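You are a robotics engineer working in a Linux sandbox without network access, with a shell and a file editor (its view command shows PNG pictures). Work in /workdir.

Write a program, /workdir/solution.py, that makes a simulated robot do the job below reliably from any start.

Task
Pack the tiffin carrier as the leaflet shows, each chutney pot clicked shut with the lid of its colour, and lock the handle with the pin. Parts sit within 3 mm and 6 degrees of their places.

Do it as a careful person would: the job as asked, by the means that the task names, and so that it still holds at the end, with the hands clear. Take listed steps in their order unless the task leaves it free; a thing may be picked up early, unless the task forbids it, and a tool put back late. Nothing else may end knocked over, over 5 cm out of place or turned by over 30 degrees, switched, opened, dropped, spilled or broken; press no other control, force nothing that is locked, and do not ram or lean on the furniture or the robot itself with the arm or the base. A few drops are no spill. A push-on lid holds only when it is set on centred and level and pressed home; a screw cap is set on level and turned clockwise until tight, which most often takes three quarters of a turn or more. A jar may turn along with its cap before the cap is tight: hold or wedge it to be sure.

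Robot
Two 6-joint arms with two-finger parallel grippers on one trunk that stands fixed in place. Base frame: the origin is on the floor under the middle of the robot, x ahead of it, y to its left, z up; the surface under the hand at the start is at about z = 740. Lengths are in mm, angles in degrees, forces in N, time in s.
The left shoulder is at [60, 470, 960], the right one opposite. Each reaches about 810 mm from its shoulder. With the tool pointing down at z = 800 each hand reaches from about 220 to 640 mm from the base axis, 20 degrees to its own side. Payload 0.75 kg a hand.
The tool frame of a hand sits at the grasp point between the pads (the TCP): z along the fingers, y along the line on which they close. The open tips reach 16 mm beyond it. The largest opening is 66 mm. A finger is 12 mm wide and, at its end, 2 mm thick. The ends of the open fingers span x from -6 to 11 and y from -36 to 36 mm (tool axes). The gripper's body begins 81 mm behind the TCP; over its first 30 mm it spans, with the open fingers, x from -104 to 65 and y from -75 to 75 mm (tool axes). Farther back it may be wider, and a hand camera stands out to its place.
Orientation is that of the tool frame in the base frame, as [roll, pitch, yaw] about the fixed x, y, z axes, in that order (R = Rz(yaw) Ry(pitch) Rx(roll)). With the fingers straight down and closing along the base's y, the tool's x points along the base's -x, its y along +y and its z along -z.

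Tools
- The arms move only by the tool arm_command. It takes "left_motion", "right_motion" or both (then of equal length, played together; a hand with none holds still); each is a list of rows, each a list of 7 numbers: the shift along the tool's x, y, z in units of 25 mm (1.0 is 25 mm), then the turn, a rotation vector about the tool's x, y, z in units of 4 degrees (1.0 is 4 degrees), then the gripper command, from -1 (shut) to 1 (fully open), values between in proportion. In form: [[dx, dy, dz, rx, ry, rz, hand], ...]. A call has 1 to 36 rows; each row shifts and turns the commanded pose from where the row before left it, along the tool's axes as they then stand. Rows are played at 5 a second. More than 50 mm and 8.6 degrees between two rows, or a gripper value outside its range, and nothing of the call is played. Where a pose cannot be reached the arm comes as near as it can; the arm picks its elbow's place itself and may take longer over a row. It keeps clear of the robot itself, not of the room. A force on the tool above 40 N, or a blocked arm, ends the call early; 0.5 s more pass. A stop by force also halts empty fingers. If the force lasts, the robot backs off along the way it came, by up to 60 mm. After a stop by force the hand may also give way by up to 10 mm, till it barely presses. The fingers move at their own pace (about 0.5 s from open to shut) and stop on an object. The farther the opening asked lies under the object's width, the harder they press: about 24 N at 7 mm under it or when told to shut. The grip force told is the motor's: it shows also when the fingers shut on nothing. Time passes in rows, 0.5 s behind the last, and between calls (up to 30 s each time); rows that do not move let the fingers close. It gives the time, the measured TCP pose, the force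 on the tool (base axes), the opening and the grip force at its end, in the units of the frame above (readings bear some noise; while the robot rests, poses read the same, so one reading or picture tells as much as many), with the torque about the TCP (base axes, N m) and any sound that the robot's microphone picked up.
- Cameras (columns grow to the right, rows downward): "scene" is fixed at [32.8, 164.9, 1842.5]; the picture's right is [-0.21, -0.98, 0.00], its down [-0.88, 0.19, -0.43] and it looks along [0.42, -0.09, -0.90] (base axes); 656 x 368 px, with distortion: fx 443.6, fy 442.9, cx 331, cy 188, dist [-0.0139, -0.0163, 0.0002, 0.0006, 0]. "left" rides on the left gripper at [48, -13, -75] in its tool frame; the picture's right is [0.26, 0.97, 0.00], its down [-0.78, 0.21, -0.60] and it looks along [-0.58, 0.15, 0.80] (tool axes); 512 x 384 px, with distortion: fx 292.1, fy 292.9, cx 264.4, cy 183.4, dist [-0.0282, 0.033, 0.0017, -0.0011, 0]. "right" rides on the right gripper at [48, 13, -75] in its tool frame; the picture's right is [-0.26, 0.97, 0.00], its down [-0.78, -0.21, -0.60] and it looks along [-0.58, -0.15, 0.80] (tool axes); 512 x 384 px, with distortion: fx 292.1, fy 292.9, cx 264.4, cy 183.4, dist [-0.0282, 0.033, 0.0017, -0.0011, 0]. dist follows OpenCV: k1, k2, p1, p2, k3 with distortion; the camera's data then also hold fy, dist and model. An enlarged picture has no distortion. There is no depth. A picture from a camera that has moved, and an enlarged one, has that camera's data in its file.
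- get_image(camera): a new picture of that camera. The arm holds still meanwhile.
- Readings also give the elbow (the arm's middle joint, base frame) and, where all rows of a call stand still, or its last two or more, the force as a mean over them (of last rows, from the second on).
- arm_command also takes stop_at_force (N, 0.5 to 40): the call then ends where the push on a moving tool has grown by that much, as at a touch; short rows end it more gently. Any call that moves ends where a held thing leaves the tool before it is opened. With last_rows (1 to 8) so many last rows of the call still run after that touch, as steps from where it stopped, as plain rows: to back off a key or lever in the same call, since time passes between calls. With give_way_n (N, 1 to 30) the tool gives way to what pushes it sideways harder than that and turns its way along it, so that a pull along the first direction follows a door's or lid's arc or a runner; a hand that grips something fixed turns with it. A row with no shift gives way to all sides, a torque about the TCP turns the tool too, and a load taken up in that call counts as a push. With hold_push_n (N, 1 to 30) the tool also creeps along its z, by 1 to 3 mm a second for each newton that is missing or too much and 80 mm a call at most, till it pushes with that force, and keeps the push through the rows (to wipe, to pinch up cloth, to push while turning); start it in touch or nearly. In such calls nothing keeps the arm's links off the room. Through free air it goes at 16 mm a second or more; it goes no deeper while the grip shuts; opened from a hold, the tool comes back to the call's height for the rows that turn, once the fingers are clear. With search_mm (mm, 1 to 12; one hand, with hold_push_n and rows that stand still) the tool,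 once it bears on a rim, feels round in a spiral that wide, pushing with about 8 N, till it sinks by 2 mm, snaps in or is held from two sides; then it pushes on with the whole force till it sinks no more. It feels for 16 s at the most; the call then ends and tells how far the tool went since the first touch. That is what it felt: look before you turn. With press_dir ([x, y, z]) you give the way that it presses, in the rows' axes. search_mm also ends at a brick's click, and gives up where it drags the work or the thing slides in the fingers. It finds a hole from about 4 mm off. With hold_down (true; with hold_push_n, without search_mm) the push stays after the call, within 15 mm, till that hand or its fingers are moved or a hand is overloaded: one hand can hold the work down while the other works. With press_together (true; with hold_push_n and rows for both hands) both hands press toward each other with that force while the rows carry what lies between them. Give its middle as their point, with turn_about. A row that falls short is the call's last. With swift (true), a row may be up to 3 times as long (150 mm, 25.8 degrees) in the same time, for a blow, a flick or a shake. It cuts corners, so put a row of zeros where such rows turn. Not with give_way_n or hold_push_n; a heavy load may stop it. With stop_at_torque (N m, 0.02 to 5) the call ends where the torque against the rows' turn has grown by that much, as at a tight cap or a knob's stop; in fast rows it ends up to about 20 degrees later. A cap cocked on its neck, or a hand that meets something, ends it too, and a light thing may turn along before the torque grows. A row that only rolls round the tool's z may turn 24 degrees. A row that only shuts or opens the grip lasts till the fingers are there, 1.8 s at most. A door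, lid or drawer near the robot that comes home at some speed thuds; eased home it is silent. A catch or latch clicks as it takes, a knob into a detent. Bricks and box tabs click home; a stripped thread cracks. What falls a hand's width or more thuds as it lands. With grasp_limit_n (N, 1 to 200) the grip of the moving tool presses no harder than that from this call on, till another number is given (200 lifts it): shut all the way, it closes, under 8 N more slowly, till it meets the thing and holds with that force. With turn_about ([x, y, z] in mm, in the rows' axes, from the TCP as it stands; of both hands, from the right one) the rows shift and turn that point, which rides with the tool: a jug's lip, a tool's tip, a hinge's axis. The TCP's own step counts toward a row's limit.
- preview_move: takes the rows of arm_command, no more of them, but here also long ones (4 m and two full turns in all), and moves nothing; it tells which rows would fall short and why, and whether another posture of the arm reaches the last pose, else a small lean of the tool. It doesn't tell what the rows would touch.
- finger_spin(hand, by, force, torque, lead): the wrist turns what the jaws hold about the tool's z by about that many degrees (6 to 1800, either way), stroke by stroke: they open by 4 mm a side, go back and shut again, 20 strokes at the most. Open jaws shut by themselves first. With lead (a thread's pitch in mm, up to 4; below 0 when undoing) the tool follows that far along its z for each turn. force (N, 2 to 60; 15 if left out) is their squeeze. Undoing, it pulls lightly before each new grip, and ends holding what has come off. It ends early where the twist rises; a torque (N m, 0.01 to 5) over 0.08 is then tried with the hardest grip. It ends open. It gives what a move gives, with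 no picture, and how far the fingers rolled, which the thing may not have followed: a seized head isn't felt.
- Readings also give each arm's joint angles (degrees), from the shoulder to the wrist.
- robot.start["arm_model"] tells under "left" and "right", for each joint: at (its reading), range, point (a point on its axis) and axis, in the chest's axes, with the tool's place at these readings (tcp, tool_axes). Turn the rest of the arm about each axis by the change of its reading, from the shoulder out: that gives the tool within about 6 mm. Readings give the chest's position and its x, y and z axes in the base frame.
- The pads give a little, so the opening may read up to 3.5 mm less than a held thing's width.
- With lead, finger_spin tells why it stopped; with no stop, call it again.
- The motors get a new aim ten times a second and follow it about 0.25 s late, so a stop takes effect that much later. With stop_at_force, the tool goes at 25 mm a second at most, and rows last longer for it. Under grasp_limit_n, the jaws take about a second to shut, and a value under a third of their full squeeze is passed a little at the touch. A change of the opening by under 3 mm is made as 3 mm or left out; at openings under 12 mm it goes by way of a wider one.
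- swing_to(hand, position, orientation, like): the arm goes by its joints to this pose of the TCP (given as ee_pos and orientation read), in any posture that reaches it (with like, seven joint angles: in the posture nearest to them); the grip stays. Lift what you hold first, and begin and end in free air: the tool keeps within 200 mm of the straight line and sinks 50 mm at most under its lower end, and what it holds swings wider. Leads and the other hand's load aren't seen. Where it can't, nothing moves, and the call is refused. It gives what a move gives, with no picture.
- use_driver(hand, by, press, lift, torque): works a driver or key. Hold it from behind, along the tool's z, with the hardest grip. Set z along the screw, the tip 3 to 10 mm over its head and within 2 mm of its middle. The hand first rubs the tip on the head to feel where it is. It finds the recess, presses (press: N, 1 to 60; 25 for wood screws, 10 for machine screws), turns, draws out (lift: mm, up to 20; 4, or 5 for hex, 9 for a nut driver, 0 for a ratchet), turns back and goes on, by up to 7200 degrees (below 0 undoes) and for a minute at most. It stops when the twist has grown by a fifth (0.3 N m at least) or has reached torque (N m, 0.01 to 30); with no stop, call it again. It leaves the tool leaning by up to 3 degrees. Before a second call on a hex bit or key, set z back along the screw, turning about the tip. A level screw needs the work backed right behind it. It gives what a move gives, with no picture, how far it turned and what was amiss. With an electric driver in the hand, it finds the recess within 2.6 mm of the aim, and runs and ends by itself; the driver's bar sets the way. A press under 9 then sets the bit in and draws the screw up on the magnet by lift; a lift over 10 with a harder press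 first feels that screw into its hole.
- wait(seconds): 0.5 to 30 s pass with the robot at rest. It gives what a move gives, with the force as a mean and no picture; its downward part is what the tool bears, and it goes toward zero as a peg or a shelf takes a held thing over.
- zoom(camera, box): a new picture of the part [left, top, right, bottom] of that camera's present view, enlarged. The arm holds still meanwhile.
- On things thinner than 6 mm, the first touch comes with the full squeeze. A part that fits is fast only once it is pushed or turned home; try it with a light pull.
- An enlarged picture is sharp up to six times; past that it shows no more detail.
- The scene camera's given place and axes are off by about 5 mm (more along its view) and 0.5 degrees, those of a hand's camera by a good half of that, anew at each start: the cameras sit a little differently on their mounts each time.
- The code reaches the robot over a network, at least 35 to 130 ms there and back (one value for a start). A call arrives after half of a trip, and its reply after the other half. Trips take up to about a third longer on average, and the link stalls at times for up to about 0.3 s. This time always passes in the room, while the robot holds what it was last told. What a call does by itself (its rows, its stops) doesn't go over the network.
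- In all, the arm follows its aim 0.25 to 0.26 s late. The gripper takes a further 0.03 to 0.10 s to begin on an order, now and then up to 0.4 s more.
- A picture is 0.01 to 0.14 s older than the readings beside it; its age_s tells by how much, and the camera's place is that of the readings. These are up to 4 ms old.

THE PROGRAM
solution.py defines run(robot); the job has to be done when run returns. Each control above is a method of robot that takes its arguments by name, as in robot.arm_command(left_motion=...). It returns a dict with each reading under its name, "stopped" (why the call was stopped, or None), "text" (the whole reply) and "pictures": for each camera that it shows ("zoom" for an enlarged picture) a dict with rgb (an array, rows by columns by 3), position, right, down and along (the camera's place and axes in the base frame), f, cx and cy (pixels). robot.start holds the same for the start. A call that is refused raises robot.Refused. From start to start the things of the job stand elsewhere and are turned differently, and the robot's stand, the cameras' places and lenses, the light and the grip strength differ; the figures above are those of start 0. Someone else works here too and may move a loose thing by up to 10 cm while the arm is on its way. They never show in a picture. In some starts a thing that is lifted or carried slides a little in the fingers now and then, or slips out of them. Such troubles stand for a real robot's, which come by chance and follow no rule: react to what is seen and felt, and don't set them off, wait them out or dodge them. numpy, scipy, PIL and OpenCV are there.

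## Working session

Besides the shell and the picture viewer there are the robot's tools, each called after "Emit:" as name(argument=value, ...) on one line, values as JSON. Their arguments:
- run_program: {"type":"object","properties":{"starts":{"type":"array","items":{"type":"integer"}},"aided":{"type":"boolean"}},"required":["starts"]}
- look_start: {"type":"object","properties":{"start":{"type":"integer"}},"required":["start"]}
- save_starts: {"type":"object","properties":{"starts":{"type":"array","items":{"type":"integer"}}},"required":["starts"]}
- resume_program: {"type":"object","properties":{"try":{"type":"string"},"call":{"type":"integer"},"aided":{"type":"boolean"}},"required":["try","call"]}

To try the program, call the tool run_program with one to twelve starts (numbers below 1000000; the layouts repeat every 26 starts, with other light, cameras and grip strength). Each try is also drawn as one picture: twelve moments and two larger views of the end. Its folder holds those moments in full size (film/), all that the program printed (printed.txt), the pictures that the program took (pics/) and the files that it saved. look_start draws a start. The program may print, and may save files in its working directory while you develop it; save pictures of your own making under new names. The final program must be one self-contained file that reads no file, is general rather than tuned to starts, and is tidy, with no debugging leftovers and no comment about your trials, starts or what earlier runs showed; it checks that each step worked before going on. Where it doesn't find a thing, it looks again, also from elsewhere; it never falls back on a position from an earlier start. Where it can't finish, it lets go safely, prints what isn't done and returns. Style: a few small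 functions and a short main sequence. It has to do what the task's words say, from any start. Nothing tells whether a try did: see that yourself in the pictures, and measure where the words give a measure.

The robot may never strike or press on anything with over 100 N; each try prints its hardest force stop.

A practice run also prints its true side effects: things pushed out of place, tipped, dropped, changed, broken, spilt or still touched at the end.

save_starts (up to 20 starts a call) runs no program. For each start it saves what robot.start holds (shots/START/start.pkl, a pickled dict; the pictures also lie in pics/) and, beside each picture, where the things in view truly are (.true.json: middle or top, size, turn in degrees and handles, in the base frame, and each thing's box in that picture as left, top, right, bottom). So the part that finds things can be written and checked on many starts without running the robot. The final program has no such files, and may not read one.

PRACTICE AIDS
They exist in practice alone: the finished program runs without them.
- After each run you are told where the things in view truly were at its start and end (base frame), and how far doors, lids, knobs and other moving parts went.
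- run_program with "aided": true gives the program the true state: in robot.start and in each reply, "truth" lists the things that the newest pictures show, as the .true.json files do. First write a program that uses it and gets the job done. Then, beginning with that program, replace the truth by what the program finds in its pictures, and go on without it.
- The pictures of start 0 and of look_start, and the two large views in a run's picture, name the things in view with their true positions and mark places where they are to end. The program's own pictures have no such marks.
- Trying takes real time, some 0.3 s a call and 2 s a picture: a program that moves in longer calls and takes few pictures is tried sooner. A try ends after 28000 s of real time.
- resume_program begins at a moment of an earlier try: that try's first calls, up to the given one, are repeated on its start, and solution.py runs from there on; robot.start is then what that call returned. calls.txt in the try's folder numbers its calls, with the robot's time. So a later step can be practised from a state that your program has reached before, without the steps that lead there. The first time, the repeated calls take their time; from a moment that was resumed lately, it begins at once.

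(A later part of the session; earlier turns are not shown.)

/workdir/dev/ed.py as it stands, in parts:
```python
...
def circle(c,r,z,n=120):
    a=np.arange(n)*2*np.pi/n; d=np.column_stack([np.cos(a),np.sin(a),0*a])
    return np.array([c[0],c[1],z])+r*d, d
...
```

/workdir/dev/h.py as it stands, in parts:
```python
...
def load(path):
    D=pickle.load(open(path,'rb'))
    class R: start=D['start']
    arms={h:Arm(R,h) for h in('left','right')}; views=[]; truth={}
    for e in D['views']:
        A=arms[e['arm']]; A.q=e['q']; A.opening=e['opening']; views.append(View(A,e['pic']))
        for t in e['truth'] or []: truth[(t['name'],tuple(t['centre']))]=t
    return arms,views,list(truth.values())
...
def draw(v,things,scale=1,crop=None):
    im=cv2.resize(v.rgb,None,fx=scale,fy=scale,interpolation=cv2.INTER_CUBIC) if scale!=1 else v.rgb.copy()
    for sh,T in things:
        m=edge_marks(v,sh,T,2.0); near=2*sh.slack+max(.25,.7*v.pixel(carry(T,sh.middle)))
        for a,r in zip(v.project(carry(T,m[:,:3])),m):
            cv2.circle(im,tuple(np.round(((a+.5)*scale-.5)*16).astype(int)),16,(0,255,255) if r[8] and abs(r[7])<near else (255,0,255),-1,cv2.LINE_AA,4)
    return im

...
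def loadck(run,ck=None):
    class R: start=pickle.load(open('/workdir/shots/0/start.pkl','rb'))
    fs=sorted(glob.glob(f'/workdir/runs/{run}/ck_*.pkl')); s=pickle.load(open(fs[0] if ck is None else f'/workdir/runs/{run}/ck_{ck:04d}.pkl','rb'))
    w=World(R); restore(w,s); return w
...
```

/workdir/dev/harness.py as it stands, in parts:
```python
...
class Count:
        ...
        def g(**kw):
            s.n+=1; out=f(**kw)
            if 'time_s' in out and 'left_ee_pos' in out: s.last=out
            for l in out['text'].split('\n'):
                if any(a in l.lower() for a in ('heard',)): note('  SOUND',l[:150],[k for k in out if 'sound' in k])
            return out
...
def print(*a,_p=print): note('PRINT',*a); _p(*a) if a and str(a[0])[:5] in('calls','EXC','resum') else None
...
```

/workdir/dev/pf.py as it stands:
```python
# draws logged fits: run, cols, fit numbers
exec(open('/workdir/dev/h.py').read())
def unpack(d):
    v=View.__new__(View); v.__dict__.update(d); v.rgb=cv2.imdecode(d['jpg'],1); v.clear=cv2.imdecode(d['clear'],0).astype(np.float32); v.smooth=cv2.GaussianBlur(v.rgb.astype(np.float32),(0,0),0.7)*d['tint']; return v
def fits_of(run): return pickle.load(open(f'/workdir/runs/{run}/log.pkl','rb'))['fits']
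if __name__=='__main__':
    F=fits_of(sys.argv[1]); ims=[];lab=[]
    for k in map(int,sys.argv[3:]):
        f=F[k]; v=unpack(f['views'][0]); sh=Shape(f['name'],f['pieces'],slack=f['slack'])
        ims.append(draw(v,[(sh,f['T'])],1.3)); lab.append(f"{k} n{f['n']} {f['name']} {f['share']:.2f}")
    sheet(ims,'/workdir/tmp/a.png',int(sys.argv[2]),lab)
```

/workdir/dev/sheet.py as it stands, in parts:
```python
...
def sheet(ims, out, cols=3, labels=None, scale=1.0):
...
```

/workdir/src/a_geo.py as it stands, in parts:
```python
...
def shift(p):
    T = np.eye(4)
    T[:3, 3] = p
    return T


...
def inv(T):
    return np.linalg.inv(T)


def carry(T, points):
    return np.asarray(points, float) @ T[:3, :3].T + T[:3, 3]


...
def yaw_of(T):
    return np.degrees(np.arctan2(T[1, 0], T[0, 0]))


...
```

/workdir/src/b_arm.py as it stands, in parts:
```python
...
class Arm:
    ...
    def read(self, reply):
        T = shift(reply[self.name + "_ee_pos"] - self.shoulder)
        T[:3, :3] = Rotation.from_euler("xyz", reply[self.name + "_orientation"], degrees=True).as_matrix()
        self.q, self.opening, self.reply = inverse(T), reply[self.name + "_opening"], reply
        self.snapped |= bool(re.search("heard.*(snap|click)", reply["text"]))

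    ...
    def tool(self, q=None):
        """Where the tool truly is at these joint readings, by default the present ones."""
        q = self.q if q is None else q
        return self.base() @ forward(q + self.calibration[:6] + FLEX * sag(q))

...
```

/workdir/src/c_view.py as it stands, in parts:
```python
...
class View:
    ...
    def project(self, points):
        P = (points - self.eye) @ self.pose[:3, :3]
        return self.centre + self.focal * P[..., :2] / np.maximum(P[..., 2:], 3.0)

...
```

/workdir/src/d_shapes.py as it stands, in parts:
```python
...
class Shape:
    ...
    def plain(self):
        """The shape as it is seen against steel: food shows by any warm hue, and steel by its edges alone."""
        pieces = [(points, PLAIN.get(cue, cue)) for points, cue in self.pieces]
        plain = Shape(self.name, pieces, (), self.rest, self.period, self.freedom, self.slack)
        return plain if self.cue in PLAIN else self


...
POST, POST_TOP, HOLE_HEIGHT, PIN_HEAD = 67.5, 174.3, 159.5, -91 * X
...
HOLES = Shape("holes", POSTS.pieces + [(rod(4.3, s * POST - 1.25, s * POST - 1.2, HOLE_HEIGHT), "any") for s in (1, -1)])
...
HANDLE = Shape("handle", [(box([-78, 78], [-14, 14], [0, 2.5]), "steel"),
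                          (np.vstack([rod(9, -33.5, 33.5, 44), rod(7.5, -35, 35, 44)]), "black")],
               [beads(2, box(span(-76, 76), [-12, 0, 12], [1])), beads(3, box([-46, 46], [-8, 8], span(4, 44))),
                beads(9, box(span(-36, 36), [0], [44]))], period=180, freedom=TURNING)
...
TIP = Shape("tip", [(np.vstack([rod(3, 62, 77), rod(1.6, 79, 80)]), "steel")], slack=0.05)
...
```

View /workdir/tmp/a.png

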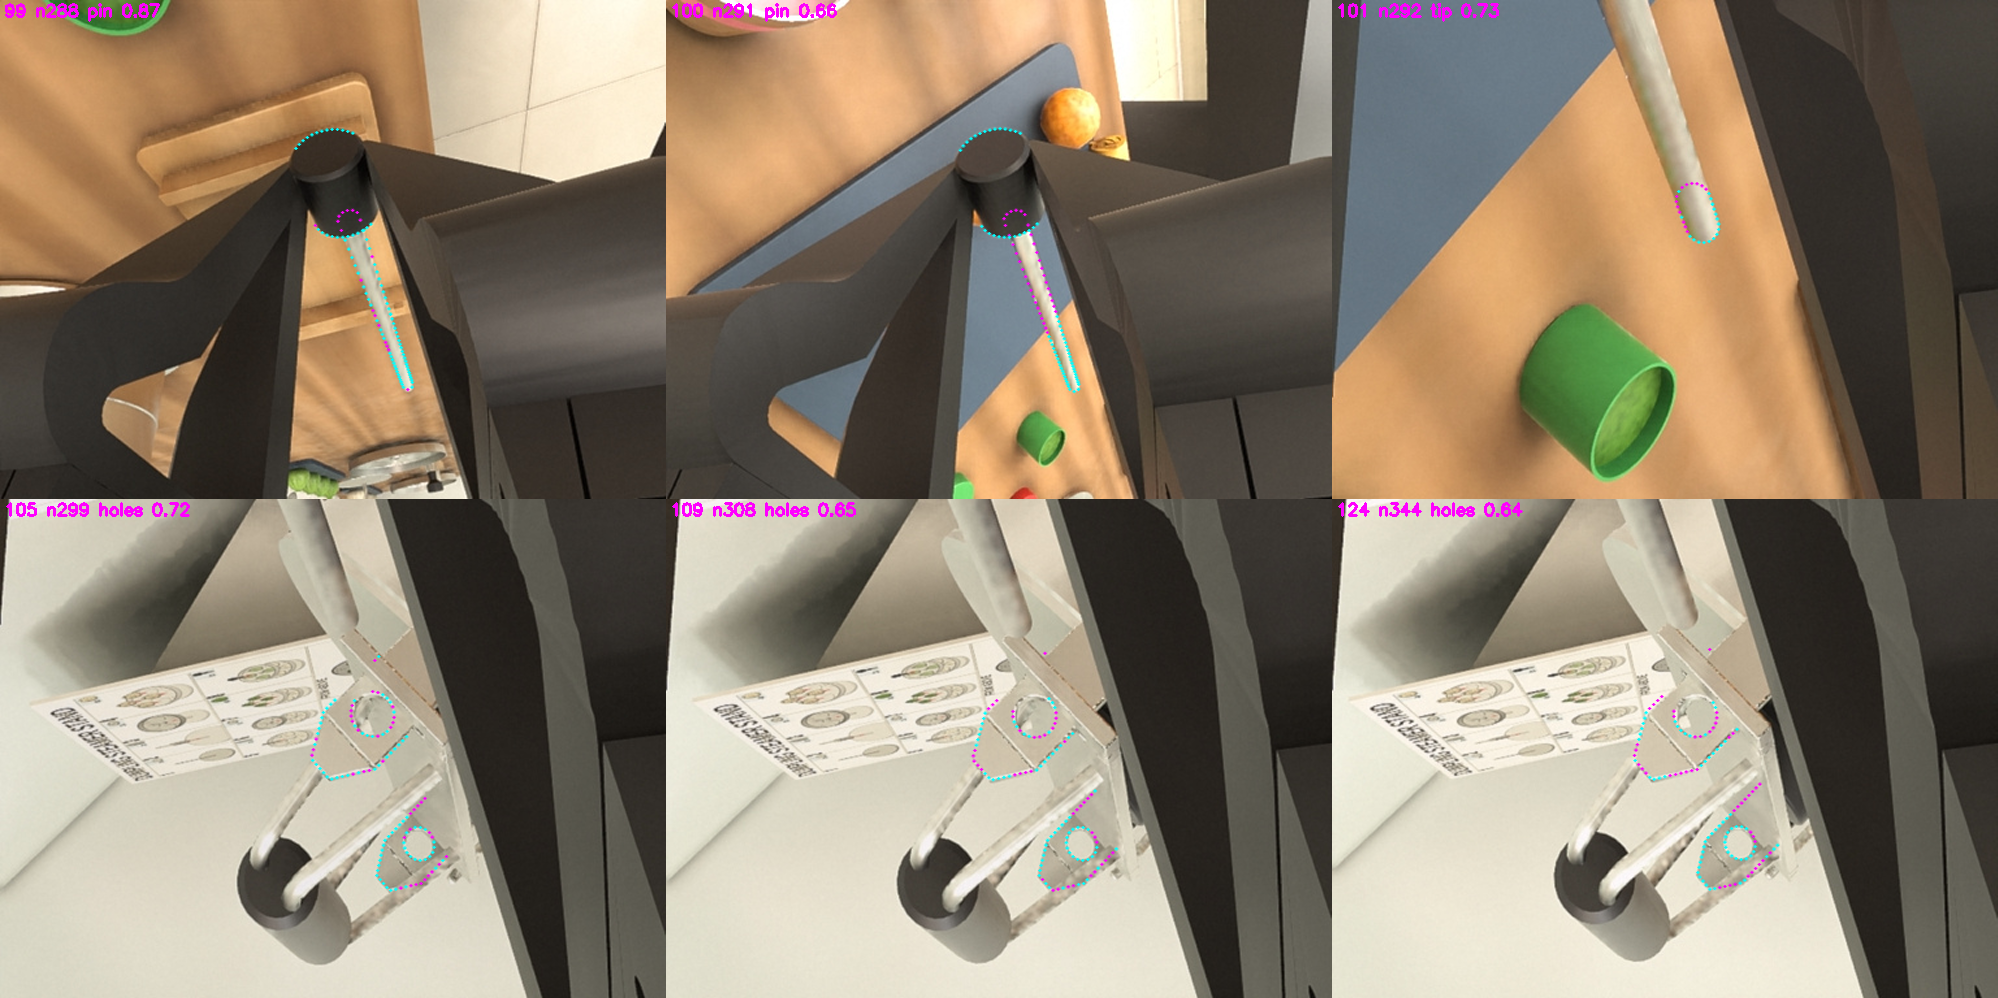

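```bash
cd /workdir; cat > dev/t118.py <<'P'
exec(open('/workdir/dev/pf.py').read().split("\nif __name__")[0])
np.set_printoptions(precision=1)
run='036_start200'; F=fits_of(run); w=loadck(run,289); a=w.helper
hold=inv(F[101]['views'][0]['tool'])@F[101]['T']; print('hold head',carry(hold,PIN_HEAD),'tip',carry(hold,TIP.middle),'cal',a.calibration)
M=pickle.load(open(f'/workdir/runs/{run}/log.pkl','rb'))['moves']
ims=[]
for k,ns in ((105,(304,305)),(109,(315,316)),(114,(327,328)),(119,(338,339)),(124,(349,350,351,352,353,354,355,356))):
    f=F[k]; v=unpack(f['views'][0]); C=f['T']; G=inv(C@shift([-POST,0,HOLE_HEIGHT]))
    print(k,'carrier',C[:3,3],yaw_of(C),'eye',carry(G,v.eye))
    for m in M:
        if m['n'] in ns: print('   ',m['n'],'tip wish',carry(G@a.tool(m['wish'])@hold,[80,0,0]),'is',carry(G@a.tool(m['q'])@hold,[80,0,0]),'head is',carry(G@a.tool(m['q'])@hold,PIN_HEAD),'dq',m['wish']-m['q'],m['bias'])
    v.clear[:]=1; P=f['views'][0]['tool']@hold; im=draw(v,[(HOLES,C),(TIP,P),(HANDLE.plain(),C@shift(Z*151))],2)
    for x in range(0,260,10): cv2.circle(im,tuple(((v.project(carry(P,[[x,0,0]]))[0]+.5)*2).astype(int)),2,(255,0,0),-1)
    ims.append(im)
sheet([ims[0],ims[4]],'/workdir/tmp/a.png',2,['299','344'])
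P
python3 dev/t118.py
```

```text
hold head [1.8 0.8 9.7] tip [-154.5   -0.9   52.1] cal [-0.6  0.   0.1  1.   2.1 -3.1  0.1 -0.  -0.2 -3.1  1.   2.   0.2 -0.1  1.4  0.9  0.4  0. ]
105 carrier [492.3 188.9 739.4] 96.53702469865374 eye [-254.5   63.6   29.7]
    304 tip wish [-16.5   0.    1. ] is [-16.5  -0.8   1.5] head is [-187.5   -0.5    1.6] dq [-0.  -0.   0.1 -0.3 -0.1  0.3] [-0.  -0.2 -0.1  0.2  0.1  0.1]
    305 tip wish [-6.5  0.   1. ] is [-9.3 -5.3  4.1] head is [-180.3   -3.4    3.3] dq [ 0.4  0.   0.3 -0.6 -0.2  0.4] [-0.  -0.2 -0.1  0.2  0.1  0.1]
109 carrier [491.9 188.8 739.1] 96.73691156416697 eye [-253.9   63.5   28.7]
    315 tip wish [-16.5   0.    3.5] is [-16.2   1.1   3.4] head is [-187.2    0.7    3.3] dq [-0.   0.1 -0.1  0.   0.1 -0.1] [-0.  -0.2 -0.1  0.1  0.   0.3]
    316 tip wish [-6.5  0.   3.5] is [-9.6 -3.2  4.1] head is [-180.6   -2.2    4.5] dq [ 0.3  0.1  0.  -0.  -0.2  0.2] [-0.  -0.2 -0.1  0.1  0.   0.3]
114 carrier [492.5 188.9 739.3] 96.72023431580156 eye [-254.5   63.2   29. ]
    327 tip wish [-16.5   2.5   2. ] is [-16.6   3.    2.5] head is [-187.6    2.7    2.5] dq [ 0.   0.1 -0.1  0.3  0.1 -0.2] [ 0.  -0.2 -0.1  0.2  0.   0.3]
    328 tip wish [-6.5  2.5  2. ] is [-9.9 -0.3  1.7] head is [-180.8    0.8    1.7] dq [ 0.4  0.1 -0.1 -0.3  0.   0.2] [ 0.  -0.2 -0.1  0.2  0.   0.3]
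119 carrier [492.4 189.  739.1] 96.67887835708135 eye [-254.8   61.8   29.3]
    338 tip wish [-16.5  -2.5   2. ] is [-15.9  -2.7   2.7] head is [-186.9   -3.1    2.7] dq [ 0.  -0.   0.2 -0.   0.1  0.2] [ 0.1 -0.2 -0.2  0.6  0.1  0. ]
    339 tip wish [-6.5 -2.5  2. ] is [-9.8 -5.6  2.7] head is [-180.8   -4.1    2.7] dq [ 0.2  0.1 -0.2  0.9 -0.3 -1. ] [ 0.1 -0.2 -0.2  0.6  0.1  0. ]
124 carrier [492.4 189.  739.5] 96.75347394402401 eye [-255.    63.1   29.6]
    349 tip wish [-16.5   0.   -1.5] is [-15.9   0.6  -2. ] head is [-186.9    0.3   -2.2] dq [-0.  -0.1 -0.   0.5  0.1 -0.5] [ 0.1 -0.2 -0.1  0.7  0.2  0.1]
    350 tip wish [-6.5  0.  -1.5] is [-7.2  0.6 -0.9] head is [-178.2   -0.1   -0.6] dq [ 0.1  0.2 -0.3  0.9  0.2 -0.6] [ 0.1 -0.2 -0.1  0.7  0.2  0.1]
    351 tip wish [-1.5  0.  -1.5] is [-1.7  0.7 -3.7] head is [-172.7    0.7   -3.3] dq [-0.  -0.1 -0.1 -0.4  0.   0.4] [ 0.1 -0.2 -0.1  0.7  0.2  0.1]
    352 tip wish [ 2.5  0.  -1.5] is [ 1.8  0.4 -3.3] head is [-169.2    0.3   -2.9] dq [ 0.1 -0.  -0.  -0.8  0.1  0.8] [ 0.1 -0.2 -0.1  0.7  0.2  0.1]
    353 tip wish [ 7.5  0.  -1.5] is [ 6.2  0.4 -4.2] head is [-164.8    0.6   -4. ] dq [ 0.1 -0.1 -0.2 -0.2  0.1  0.1] [ 0.1 -0.2 -0.1  0.7  0.2  0.1]
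    354 tip wish [14.5  0.  -1.5] is [14.5  0.3 -1.5] head is [-156.5   -0.2   -1.2] dq [ 0.   0.   0.  -0.3  0.1  0.5] [ 0.1 -0.2 -0.1  0.7  0.2  0.1]
    355 tip wish [29.5  0.  -1.5] is [28.2  0.3 -3.8] head is [-142.8    0.6   -3.8] dq [ 0.1 -0.  -0.3 -0.3  0.1  0.1] [ 0.1 -0.2 -0.1  0.7  0.2  0.1]
    356 tip wish [62.5  0.  -1.5] is [59.4 -2.9 -3.2] head is [-111.6   -1.6   -3.9] dq [ 0.4 -0.1 -0.1 -0.7  0.1  0.2] [ 0.1 -0.2 -0.1  0.7  0.2  0.1]
```

View /workdir/tmp/a.png

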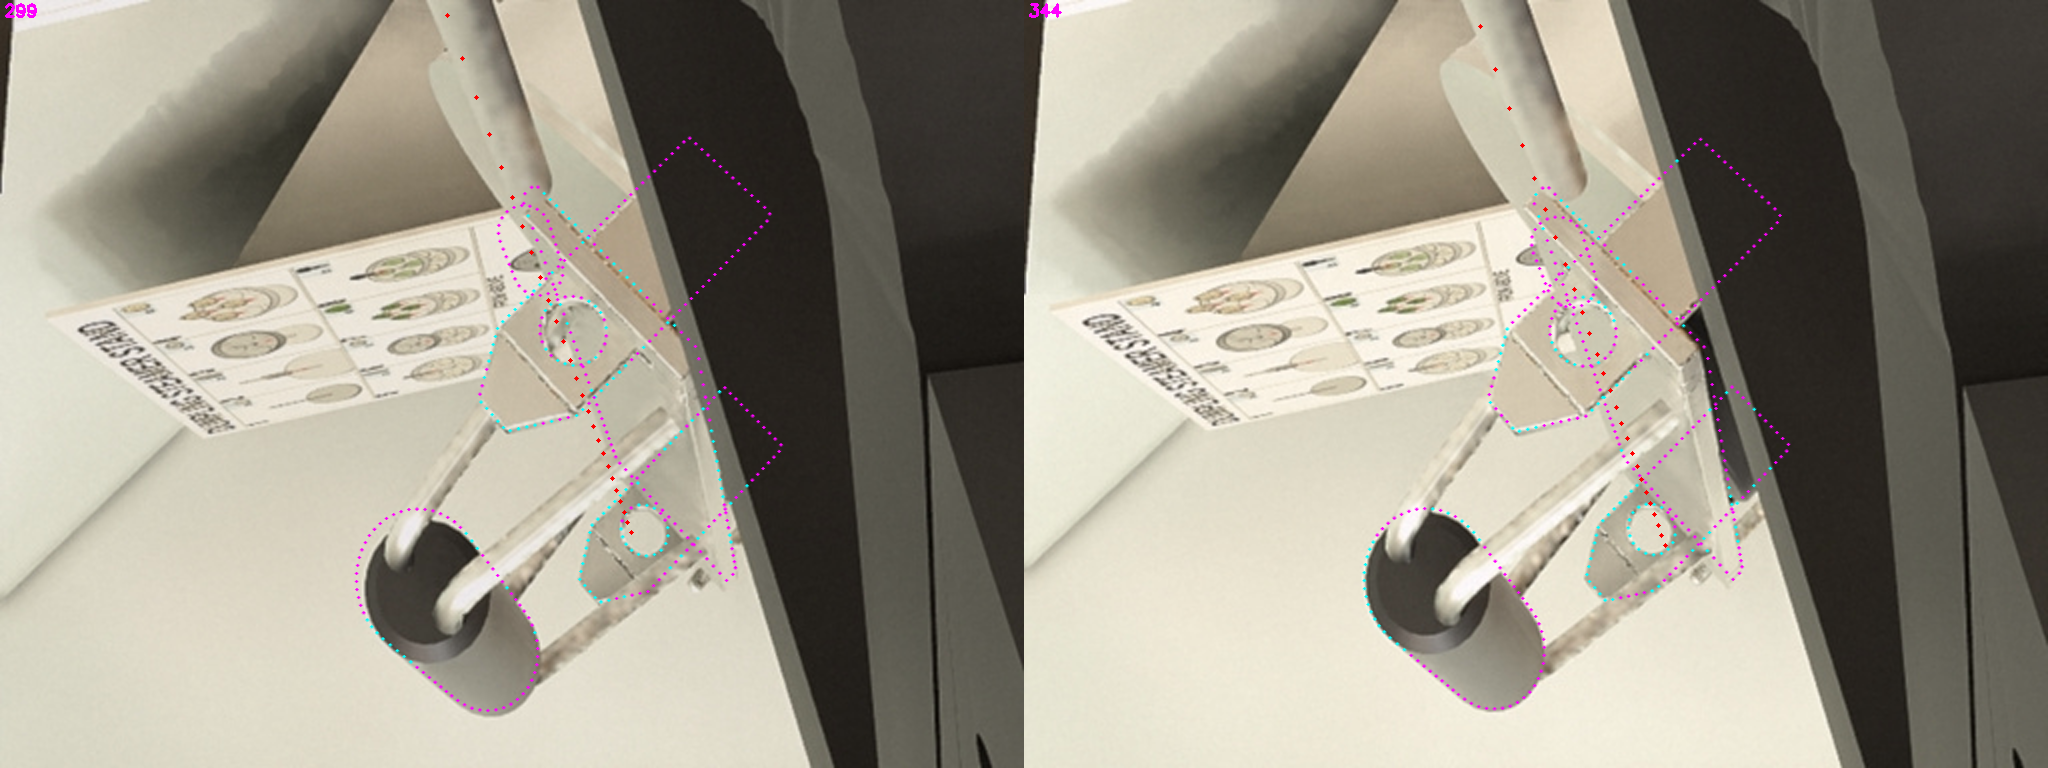

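```bash
cd /workdir; cat > dev/t119.py <<'P'
exec(open('/workdir/dev/pf.py').read().split("\nif __name__")[0])
np.set_printoptions(precision=1)
def cases(run):
    F=fits_of(run); hold=None; out=[]; seen=set()
    for k,f in enumerate(F):
        if f['name']=='tip' and f['share']>0.35: hold=inv(f['views'][0]['tool'])@f['T']; new=True; tipk=k
        if f['name']=='holes' and f['n'] not in seen and hold is not None:
            seen.add(f['n']); best=max((g for g in F if g['n']==f['n']),key=lambda g:g['share']); out.append((best,hold,new,F[tipk])); new=False
    return out
if __name__=='__main__':
    ims=[];lab=[]
    for run in sys.argv[1:]:
        for f,hold,new,tf in cases(run):
            if not new: continue
            v=unpack(f['views'][0]); v.clear[:]=1; P=f['views'][0]['tool']@hold; im=draw(v,[(TIP,P)],1.5)
            u=(v.project(carry(P,[[70,0,0]]))[0]*1.5).astype(int); im=np.pad(im,((300,300),(300,300),(0,0)))[u[1]+300-200:u[1]+300+130,u[0]+300-150:u[0]+300+130]
            ims.append(np.ascontiguousarray(im)); lab.append(f"{run[-3:]} {f['n']}")
            print(lab[-1],'tip',carry(hold,TIP.middle),'gravity in tool at tip view',-tf['views'][0]['tool'][2,:3].round(2),'at holes',-f['views'][0]['tool'][2,:3].round(2))
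    sheet(ims,'/workdir/tmp/a.png',7,lab)
P
python3 dev/t119.py 036_start200 036_start190 036_start192 036_start197 035_start164 035_start166 035_start171 035_start172 035_start178 035_start174
```

```text
200 299 tip [-154.5   -0.9   52.1] gravity in tool at tip view [-0.  -0.7  0.7] at holes [0.1 0.8 0.6]
200 426 tip [-154.5   -1.9   52.1] gravity in tool at tip view [ 0.1 -0.2  1. ] at holes [0.1 0.8 0.6]
200 478 tip [-152.1   -0.2   58.6] gravity in tool at tip view [-0.1  0.5  0.9] at holes [0.2 0.8 0.6]
200 511 tip [-147.2    1.3   72. ] gravity in tool at tip view [ 0.1 -0.5  0.9] at holes [0.3 0.7 0.6]
200 568 tip [-136.4   -0.4   94.4] gravity in tool at tip view [0.2 0.3 0.9] at holes [0.4 0.6 0.7]
190 286 tip [-150.4    0.1   64.2] gravity in tool at tip view [ 0.1 -0.2  1. ] at holes [0.1 0.9 0.3]
192 310 tip [-150.7   -1.7   64.3] gravity in tool at tip view [ 0.1 -0.2  1. ] at holes [0.1 0.9 0.4]
197 276 tip [-150.2   -1.8   64. ] gravity in tool at tip view [0.1 0.2 1. ] at holes [0.2 0.8 0.6]
197 375 tip [-149.3    1.    63.9] gravity in tool at tip view [0.1 0.2 1. ] at holes [0.2 0.7 0.7]
164 297 tip [-145.9   -0.5   76.8] gravity in tool at tip view [-0.3  0.8  0.5] at holes [0.2 0.9 0.4]
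166 327 tip [-146.8   -0.8   78.4] gravity in tool at tip view [-0.2 -0.9  0.5] at holes [0.2 0.9 0.5]
171 273 tip [-146.     0.5   76.4] gravity in tool at tip view [ 0.2 -0.1  1. ] at holes [0.3 0.7 0.6]
171 369 tip [-143.7   -0.9   81.4] gravity in tool at tip view [-0.3 -0.9  0.3] at holes [0.3 0.7 0.6]
172 285 tip [-150.    -0.6   65.1] gravity in tool at tip view [0.1 0.2 1. ] at holes [0.2 0.9 0.5]
178 465 tip [-139.4   -1.    90. ] gravity in tool at tip view [0.3 0.  1. ] at holes [0.2 0.9 0.4]
174 792 tip [-155.3   -0.4   49.3] gravity in tool at tip view [-0.  -0.7  0.7] at holes [0.1 0.8 0.6]
174 868 tip [-156.2    0.1   45.7] gravity in tool at tip view [-0.1  0.7  0.7] at holes [0.1 0.8 0.6]
```

View /workdir/tmp/a.png

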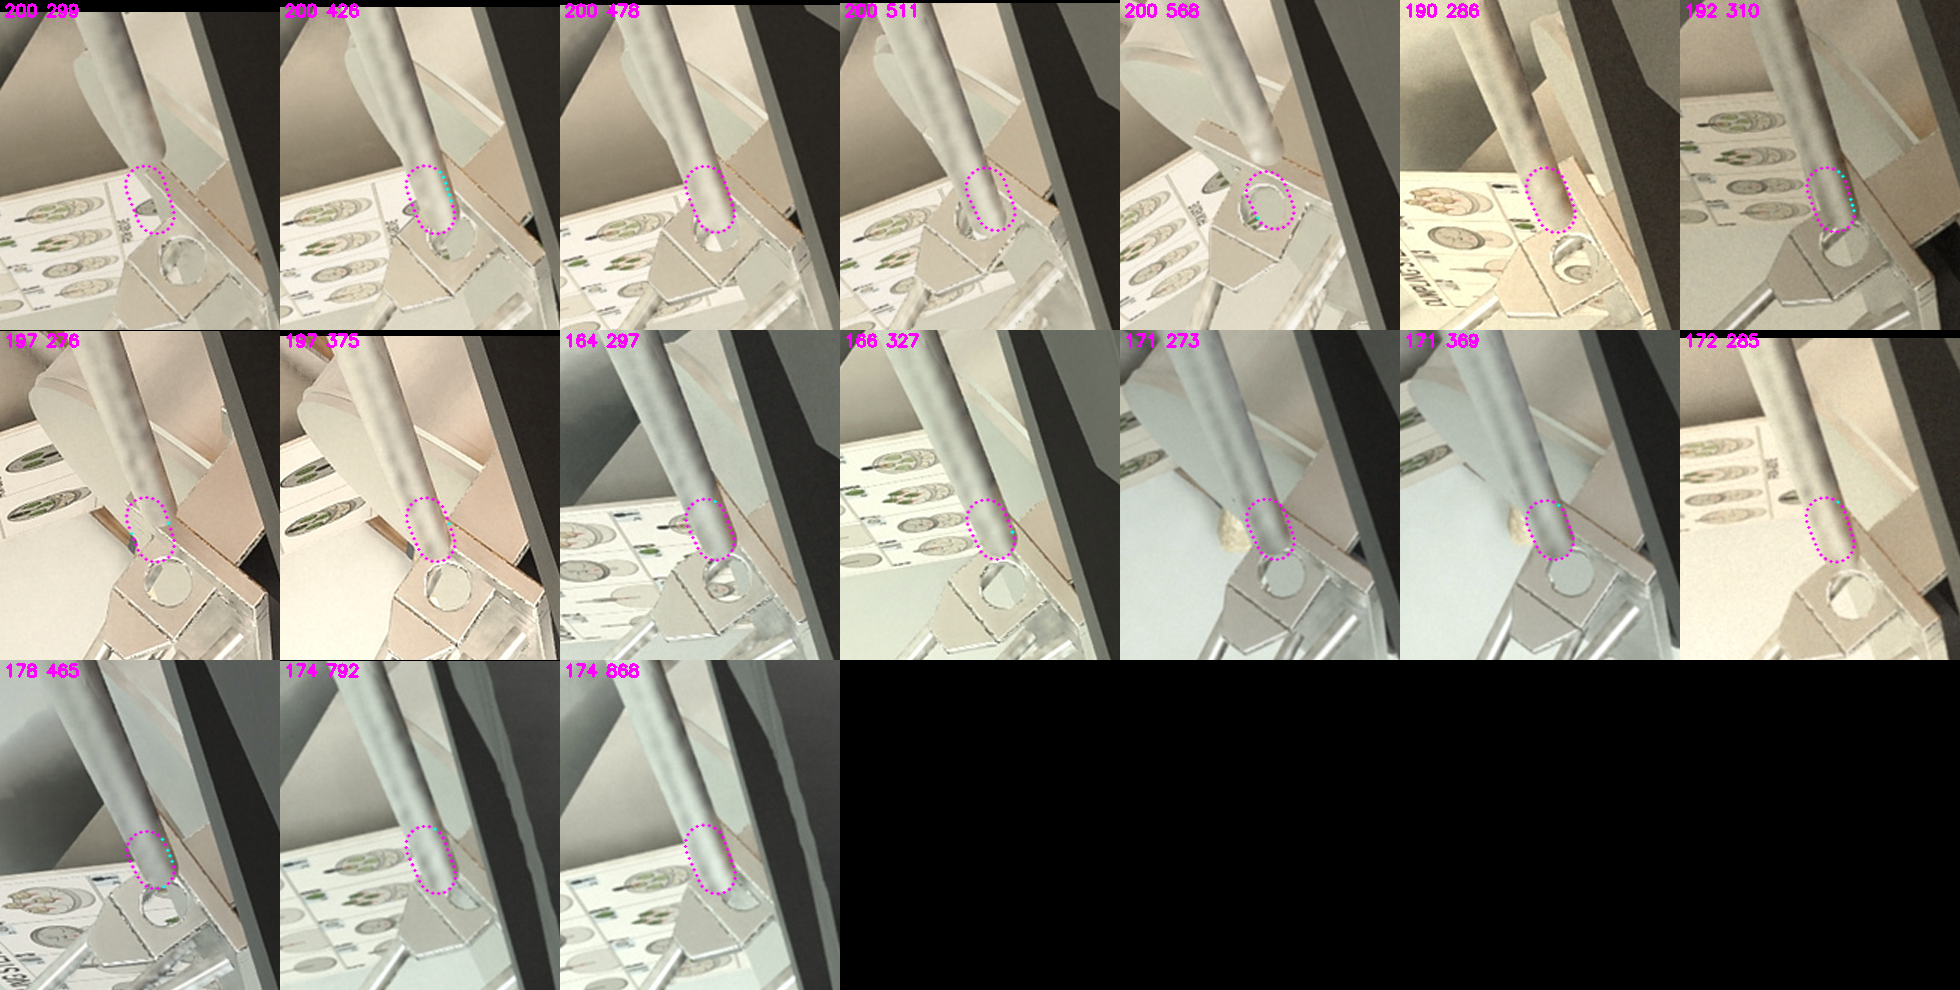

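```bash
cd /workdir; cat > dev/t120.py <<'P'
exec(open('/workdir/dev/t119.py').read().split("\nif __name__")[0])
run=sys.argv[1]; lo,hi=map(int,sys.argv[2:4]); w=loadck(run); a=w.helper
M=pickle.load(open(f'/workdir/runs/{run}/log.pkl','rb'))['moves']; C=cases(run); last=None
for m in M:
    if lo<=m['n']<=hi and m['side']<0:
        c=[c for c in C if c[0]['n']<m['n']]
        if not c: continue
        f,hold=c[-1][:2]; G=inv(f['T']@shift([-POST,0,HOLE_HEIGHT]))
        if last is not f: print('holes',f['n'],round(f['share'],2),f['T'][:3,3],round(yaw_of(f['T']),1)); last=f
        wi=carry(G@a.tool(m['wish'])@hold,[80,0,0]); 
        if abs(wi[1:]).max()<15: print('   ',m['n'],'wish',wi,'is',carry(G@a.tool(m['q'])@hold,[80,0,0]),'head',carry(G@a.tool(m['q'])@hold,PIN_HEAD)[1:],np.array(m['force']).round().astype(int))
P
python3 dev/t120.py 036_start200 426 545 | cut -c1-120
```

```text
holes 426 0.48 [494.1 189.9 741.9] 95.8
    427 wish [-16.5   2.1   1.1] is [-16.7   2.1   0.9] head [2.2 0.7] [ 0 -1 -1]
    428 wish [-6.5  2.2  1.1] is [-5.8  3.7  0.6] head [3.  1.1] [ 0  0 -1]
    429 wish [-1.5  2.2  1.1] is [-2.3  1.8 -0.3] head [ 2.2 -0.4] [0 0 0]
    430 wish [2.5 2.2 1.1] is [2.  2.8 0.8] head [2.9 0.7] [-2 -3 -1]
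    431 wish [7.5 2.2 1.1] is [7.2 1.9 0.9] head [1.8 0.7] [ 0 -1  0]
    432 wish [14.5  2.2  1.1] is [14.1  2.4 -0.6] head [ 2.9 -1. ] [-2 -2 -2]
    433 wish [29.5  2.2  1.1] is [29.6  2.4 -1.4] head [ 2.4 -1.6] [ 1  0 -3]
    434 wish [62.5  2.3  1.1] is [61.4  1.3  0.5] head [1.4 1.8] [2 3 0]
    435 wish [92.5  2.3  1.1] is [93.2  1.4  0.3] head [1.4 0.7] [ 2  2 -2]
    436 wish [117.5   2.3   1.1] is [116.    0.9  -0.4] head [ 1.6 -0.3] [-2 -3 -2]
    437 wish [126.5   2.3   1.1] is [127.2   0.2  -1. ] head [ 1.6 -2.4] [ 2  4 -2]
    438 wish [126.5   2.3   1.1] is [127.1   2.7  -1.5] head [ 2.5 -1.2] [ 0 -1 -2]
    439 wish [132.5   2.4   1.1] is [132.3   1.5  -1.4] head [ 2. -1.] [-5 -8 -3]
    440 wish [136.5   2.4   1.1] is [132.   -2.6  -2.4] head [-1.  -1.3] [-2 -5 -1]
    441 wish [126.5   2.3   1.1] is [126.2  -1.   -2. ] head [ 0.5 -3.5] [ 4  7 -2]
    442 wish [126.5   2.3   3.4] is [125.6   0.3   0.9] head [ 0.2 -2. ] [ 3  4 -2]
    443 wish [132.5   2.4   3.6] is [131.1  -0.4  -0.6] head [ 0.3 -3.1] [ 0  0 -2]
    444 wish [136.5   2.4   3.6] is [132.9   0.6  -1. ] head [ 0.5 -1.4] [ 0 -1 -1]
    445 wish [126.5   2.3   3.4] is [126.1  -0.3  -0.1] head [ 0.3 -3.8] [ 4  8 -1]
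    446 wish [126.5   4.7   2. ] is [124.5   2.7  -0.8] head [-0.2 -1.3] [ 1 -1 -1]
    447 wish [132.5   4.8   2.1] is [130.2   2.9  -1.6] head [ 0.  -1.4] [ 0 -1 -2]
    448 wish [136.5   4.9   2.1] is [134.6   1.7  -1.2] head [-0.9 -1.6] [ 4  4 -2]
    449 wish [126.5   4.7   2. ] is [125.2   2.2  -1.6] head [-0.1 -3.5] [ 2  2 -2]
    450 wish [126.5   0.    2. ] is [124.   -1.8  -1.1] head [ 1.4 -1. ] [-1 -1 -2]
    451 wish [132.5  -0.1   2.1] is [131.7  -2.8  -1.8] head [ 1.1 -3.6] [ 2  2 -2]
    452 wish [136.5  -0.2   2.1] is [131.8  -3.9  -1.3] head [-0.3 -1.5] [ 1  3 -2]
    453 wish [126.5   0.    2. ] is [124.6  -2.2  -1.7] head [ 1.5 -3.8] [ 1  0 -2]
    454 wish [126.5   2.3  -1.2] is [123.7   0.5  -3.9] head [ 0.7 -0.8] [-3 -7 -2]
    455 wish [132.5   2.4  -1.4] is [129.9   0.   -3.8] head [ 0.8 -0.8] [ 0 -2 -2]
    456 wish [126.5   2.3  -1.2] is [126.2   0.2  -4.1] head [ 0.9 -2.3] [ 3  5 -2]
    457 wish [122.5   2.3  -1.2] is [120.7  -0.   -3.7] head [ 0.7 -1.6] [-2 -3 -2]
    458 wish [-22.5   2.1   1.5] is [-21.6   1.7  -1.2] head [1.1 1.7] [ 2  4 -1]
    473 wish [-22.    9.1   4.9] is [-23.7  10.1  -0.4] head [10.3 -5. ] [-1 -1 -2]
    475 wish [-22.    9.1   4.9] is [-22.4   9.1   3.1] head [ 9.9 -2.6] [ 2  1 -1]
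    476 wish [-20.    9.    4.9] is [-20.5   9.3   3. ] head [10.3 -2.6] [-1  0  0]
    477 wish [-20.    9.    4.9] is [-20.2   8.5   4.5] head [ 9.3 -1.6] [ 0  0 -2]
holes 478 0.44 [496.9 190.1 739.9] 94.1
    479 wish [-16.4   4.4   2. ] is [-16.6   4.7   1.4] head [5.2 1.5] [ 0 -1 -2]
    480 wish [-16.4   4.4   2. ] is [-16.2   2.8   4.3] head [4.  3.4] [ 0  0 -1]
    481 wish [-16.4   4.4   2. ] is [-15.3   4.3   3. ] head [4.1 3.2] [1 0 0]
    482 wish [-16.4   4.4   2. ] is [-15.2   5.2   2.4] head [5.5 2.2] [ 1  2 -1]
    483 wish [-16.4   4.4   2. ] is [-17.5   5.2  -1.1] head [ 5.7 -0. ] [-1 -2 -2]
    484 wish [-16.4   4.4   2. ] is [-16.3   4.8   2.1] head [5.3 1.9] [-2 -1  0]
    485 wish [-6.4  4.4  2. ] is [-5.5  4.9  2.6] head [5.2 2.7] [ 1  2 -1]
    486 wish [-1.4  4.4  2. ] is [-1.9  2.5  1.1] head [3.4 1.2] [ 1  1 -2]
    487 wish [2.6 4.4 2. ] is [1.7 3.6 2.8] head [4.3 3. ] [ 0  0 -1]
    488 wish [7.6 4.4 2. ] is [7.6 5.  1.7] head [5.4 1.8] [ 0 -2 -1]
    489 wish [14.6  4.3  2. ] is [15.3  4.7  1.9] head [5.5 1.8] [ 1  1 -2]
    490 wish [29.6  4.3  2. ] is [30.2  3.4  3.3] head [3.6 3.4] [1 2 1]
    491 wish [62.5  3.3  2. ] is [63.5  2.5  1.6] head [4.  0.6] [-2 -4 -2]
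    492 wish [92.6  3.2  2. ] is [92.5  2.1  2. ] head [3.1 1.9] [-2 -2  0]
    493 wish [117.6   3.1   2. ] is [110.1  -5.2  -2.4] head [-2.7 -0.3] [-3 -8 -1]
    494 wish [67.6  4.2  2. ] is [66.1 -1.8  0.7] head [ 1.2 -0.3] [ 0 -1 -2]
    495 wish [-22.4   4.4   2. ] is [-21.    5.3   1.9] head [5.5 1.2] [ 3  4 -3]
holes 511 0.41 [489.2 189.  740.1] 93.1
    512 wish [-16.5  -4.4   1.6] is [-18.   -6.5   2.5] head [-5.4  1.6] [ 0  0 -2]
    513 wish [-16.5  -4.4   1.6] is [-16.8  -4.2   1.9] head [-4.1  1.7] [ 0  0 -1]
    514 wish [-6.5 -4.4  1.6] is [-6.  -3.8  4.1] head [-4.1  3.8] [1 3 0]
    515 wish [-1.5 -4.5  1.6] is [-3.8 -7.   1.2] head [-5.7  1.4] [ 1  1 -1]
    516 wish [-16.5  -4.4   1.6] is [-16.3  -3.3  -0.3] head [-3.9 -0.1] [ 1  0 -2]
    517 wish [-20.5  -4.4   0.6] is [-21.6  -6.   -2.1] head [-5.1 -1.6] [ 3  3 -4]
    518 wish [-20.5  -4.4   0.6] is [-20.1  -2.9  -1.4] head [-3.1 -0.9] [ 0 -1 -2]
    519 wish [-20.5  -4.4   0.6] is [-20.3  -3.6   0.3] head [-4.   0.7] [ 2  1 -2]
holes 520 0.52 [489.  189.  740.7] 93.4
    521 wish [-16.5   0.    3.5] is [-16.    2.3   1.9] head [1.4 2.7] [ 3  2 -1]
    522 wish [-16.5   0.    3.5] is [-17.6  -0.1   2.9] head [-0.5  3.5] [ 1 -1 -2]
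    523 wish [-16.5   0.    3.5] is [-17.3  -0.9   4.4] head [-0.4  4.1] [ 0 -2  0]
    524 wish [-16.5   0.    3.5] is [-15.9   0.8   5. ] head [0.1 5.1] [ 0  0 -1]
    525 wish [-16.5   0.    3.5] is [-15.7   0.7   5.4] head [0.4 5.3] [ 1  0 -2]
    526 wish [-16.5   0.    3.5] is [-16.8  -1.2   5.8] head [-1.1  5.9] [ 0  0 -2]
    527 wish [-16.5   0.    3.5] is [-16.1   1.    4.3] head [0.5 4.5] [0 0 0]
    528 wish [-16.5   0.    3.5] is [-16.1  -0.6   4.4] head [-0.6  4. ] [1 1 0]
    529 wish [-6.5  0.   3.5] is [-10.6  -3.8   3.2] head [-2.7  3.8] [1 0 0]
    530 wish [-16.5   0.    3.5] is [-14.7   0.6   5.7] head [0.1 5.3] [2 4 0]
    531 wish [-20.5   0.   -0. ] is [-20.2   0.8   0.2] head [-0. -0.] [-1  1 -1]
holes 532 0.6 [488.1 188.9 740.8] 93.0
    533 wish [-16.5   2.5   2. ] is [-16.9   3.9  -1.1] head [ 3.1 -0.4] [-1 -2 -1]
    534 wish [-16.5   2.5   2. ] is [-16.8   2.6   1.7] head [2.3 2. ] [ 2  2 -1]
    535 wish [-6.5  2.5  2. ] is [-7.1  1.8  6.3] head [2.1 5.5] [-2 -2  1]
    536 wish [-1.5  2.5  2. ] is [-1.9  0.1  5.6] head [1. 4.] [1 1 0]
    537 wish [2.5 2.5 2. ] is [1.9 0.7 5.9] head [0.8 4.5] [ 1  2 -1]
    538 wish [7.5 2.5 2. ] is [7.  0.4 4.7] head [1.7 3.2] [ 0  1 -2]
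    539 wish [14.5  2.5  2. ] is [13.5 -0.1  5.8] head [0.7 4.7] [1 3 0]
    540 wish [29.5  2.5  2. ] is [27.8 -0.4  4.9] head [0.7 3.7] [ 0  0 -2]
    541 wish [62.5  0.7  2. ] is [60.5 -3.1  6.2] head [-1.  4.] [-1 -4  0]
    542 wish [-22.5   2.5   2. ] is [-21.3   5.1  -0.6] head [3.5 0.3] [ 2  1 -3]
```

```bash
cd /workdir; grep "closed carrier\|holes  0.[4-9]" runs/036_start200/notes.txt | awk -F'[][]' '$2>=356 && $2<=700' | cut -c1-100
```

```text
[361]   fit#127 closed carrier  0.72 [ 0.3  1.1 -0.6] [ 0.   0.  -0.4]
[361]   fit#128 closed carrier  0.70 [ 0.  -0.1 -0.5] [0. 0. 0.]
[399]   fit#136 closed carrier  0.54 [-0.4  0.1  1.9] [ 0.   0.  -0.3]
[403]   fit#137 closed carrier  0.62 [-0.1 -0.2  1.1] [ 0.   0.  -0.2]
[403]   fit#138 closed carrier  0.62 [-0.3 -0.2  0.7] [0. 0. 0.]
[426]   fit#145 holes  0.48 [ 0.3  0.  -0.1] [ 0.   0.  -0.1]
[462]   fit#149 closed carrier  0.58 [ 1.   0.3 -0.8] [ 0.   0.  -1.6]
[462]   fit#150 closed carrier  0.58 [-0.1 -0.2 -0.3] [ 0.   0.  -0.4]
[478]   fit#157 holes  0.44 [ 0.2 -0.  -1. ] [0.  0.  0.1]
[478]   fit#161 holes  0.41 [-0.2  0.  -0.7] [ 0.   0.  -0.2]
[499]   fit#162 closed carrier  0.60 [ 1.3 -0.6 -0.1] [ 0.   0.  -0.8]
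[499]   fit#163 closed carrier  0.60 [-0.1 -0.  -0.1] [ 0.   0.  -0.2]
[511]   fit#172 holes  0.41 [-0.6 -0.  -0.6] [0.  0.  0.1]
[520]   fit#173 holes  0.40 [ 0.1 -0.  -0.4] [0.  0.  0.1]
[520]   fit#177 holes  0.52 [-0.9 -0.  -0. ] [0.  0.  0.4]
[532]   fit#179 holes  0.45 [0.5 0.  0.1] [ 0.  0. -0.]
[532]   fit#180 holes  0.52 [ 0.   0.  -0.1] [0.  0.  0.1]
[532]   fit#181 holes  0.60 [1.1 0.1 0.2] [ 0.   0.  -0.5]
[546]   fit#183 closed carrier  0.60 [ 5.9  0.2 -0.2] [ 0.   0.  -0.2]
[546]   fit#184 closed carrier  0.62 [-0. -0. -0.] [ 0.   0.  -0.1]
[627]   fit#220 closed carrier  0.61 [-0.5  1.3  0. ] [0.  0.  0.6]
[627]   fit#221 closed carrier  0.60 [-0.1  0.   0.1] [0.  0.  0.3]
[679]   fit#239 closed carrier  0.40 [ 0.7 -0.6  0.1] [0.  0.  1.9]
```

```bash
cd /workdir; python3 dev/pf.py 036_start200 3 96 128 138 150 163 184 145 157 239
```

```text
(no output)
```

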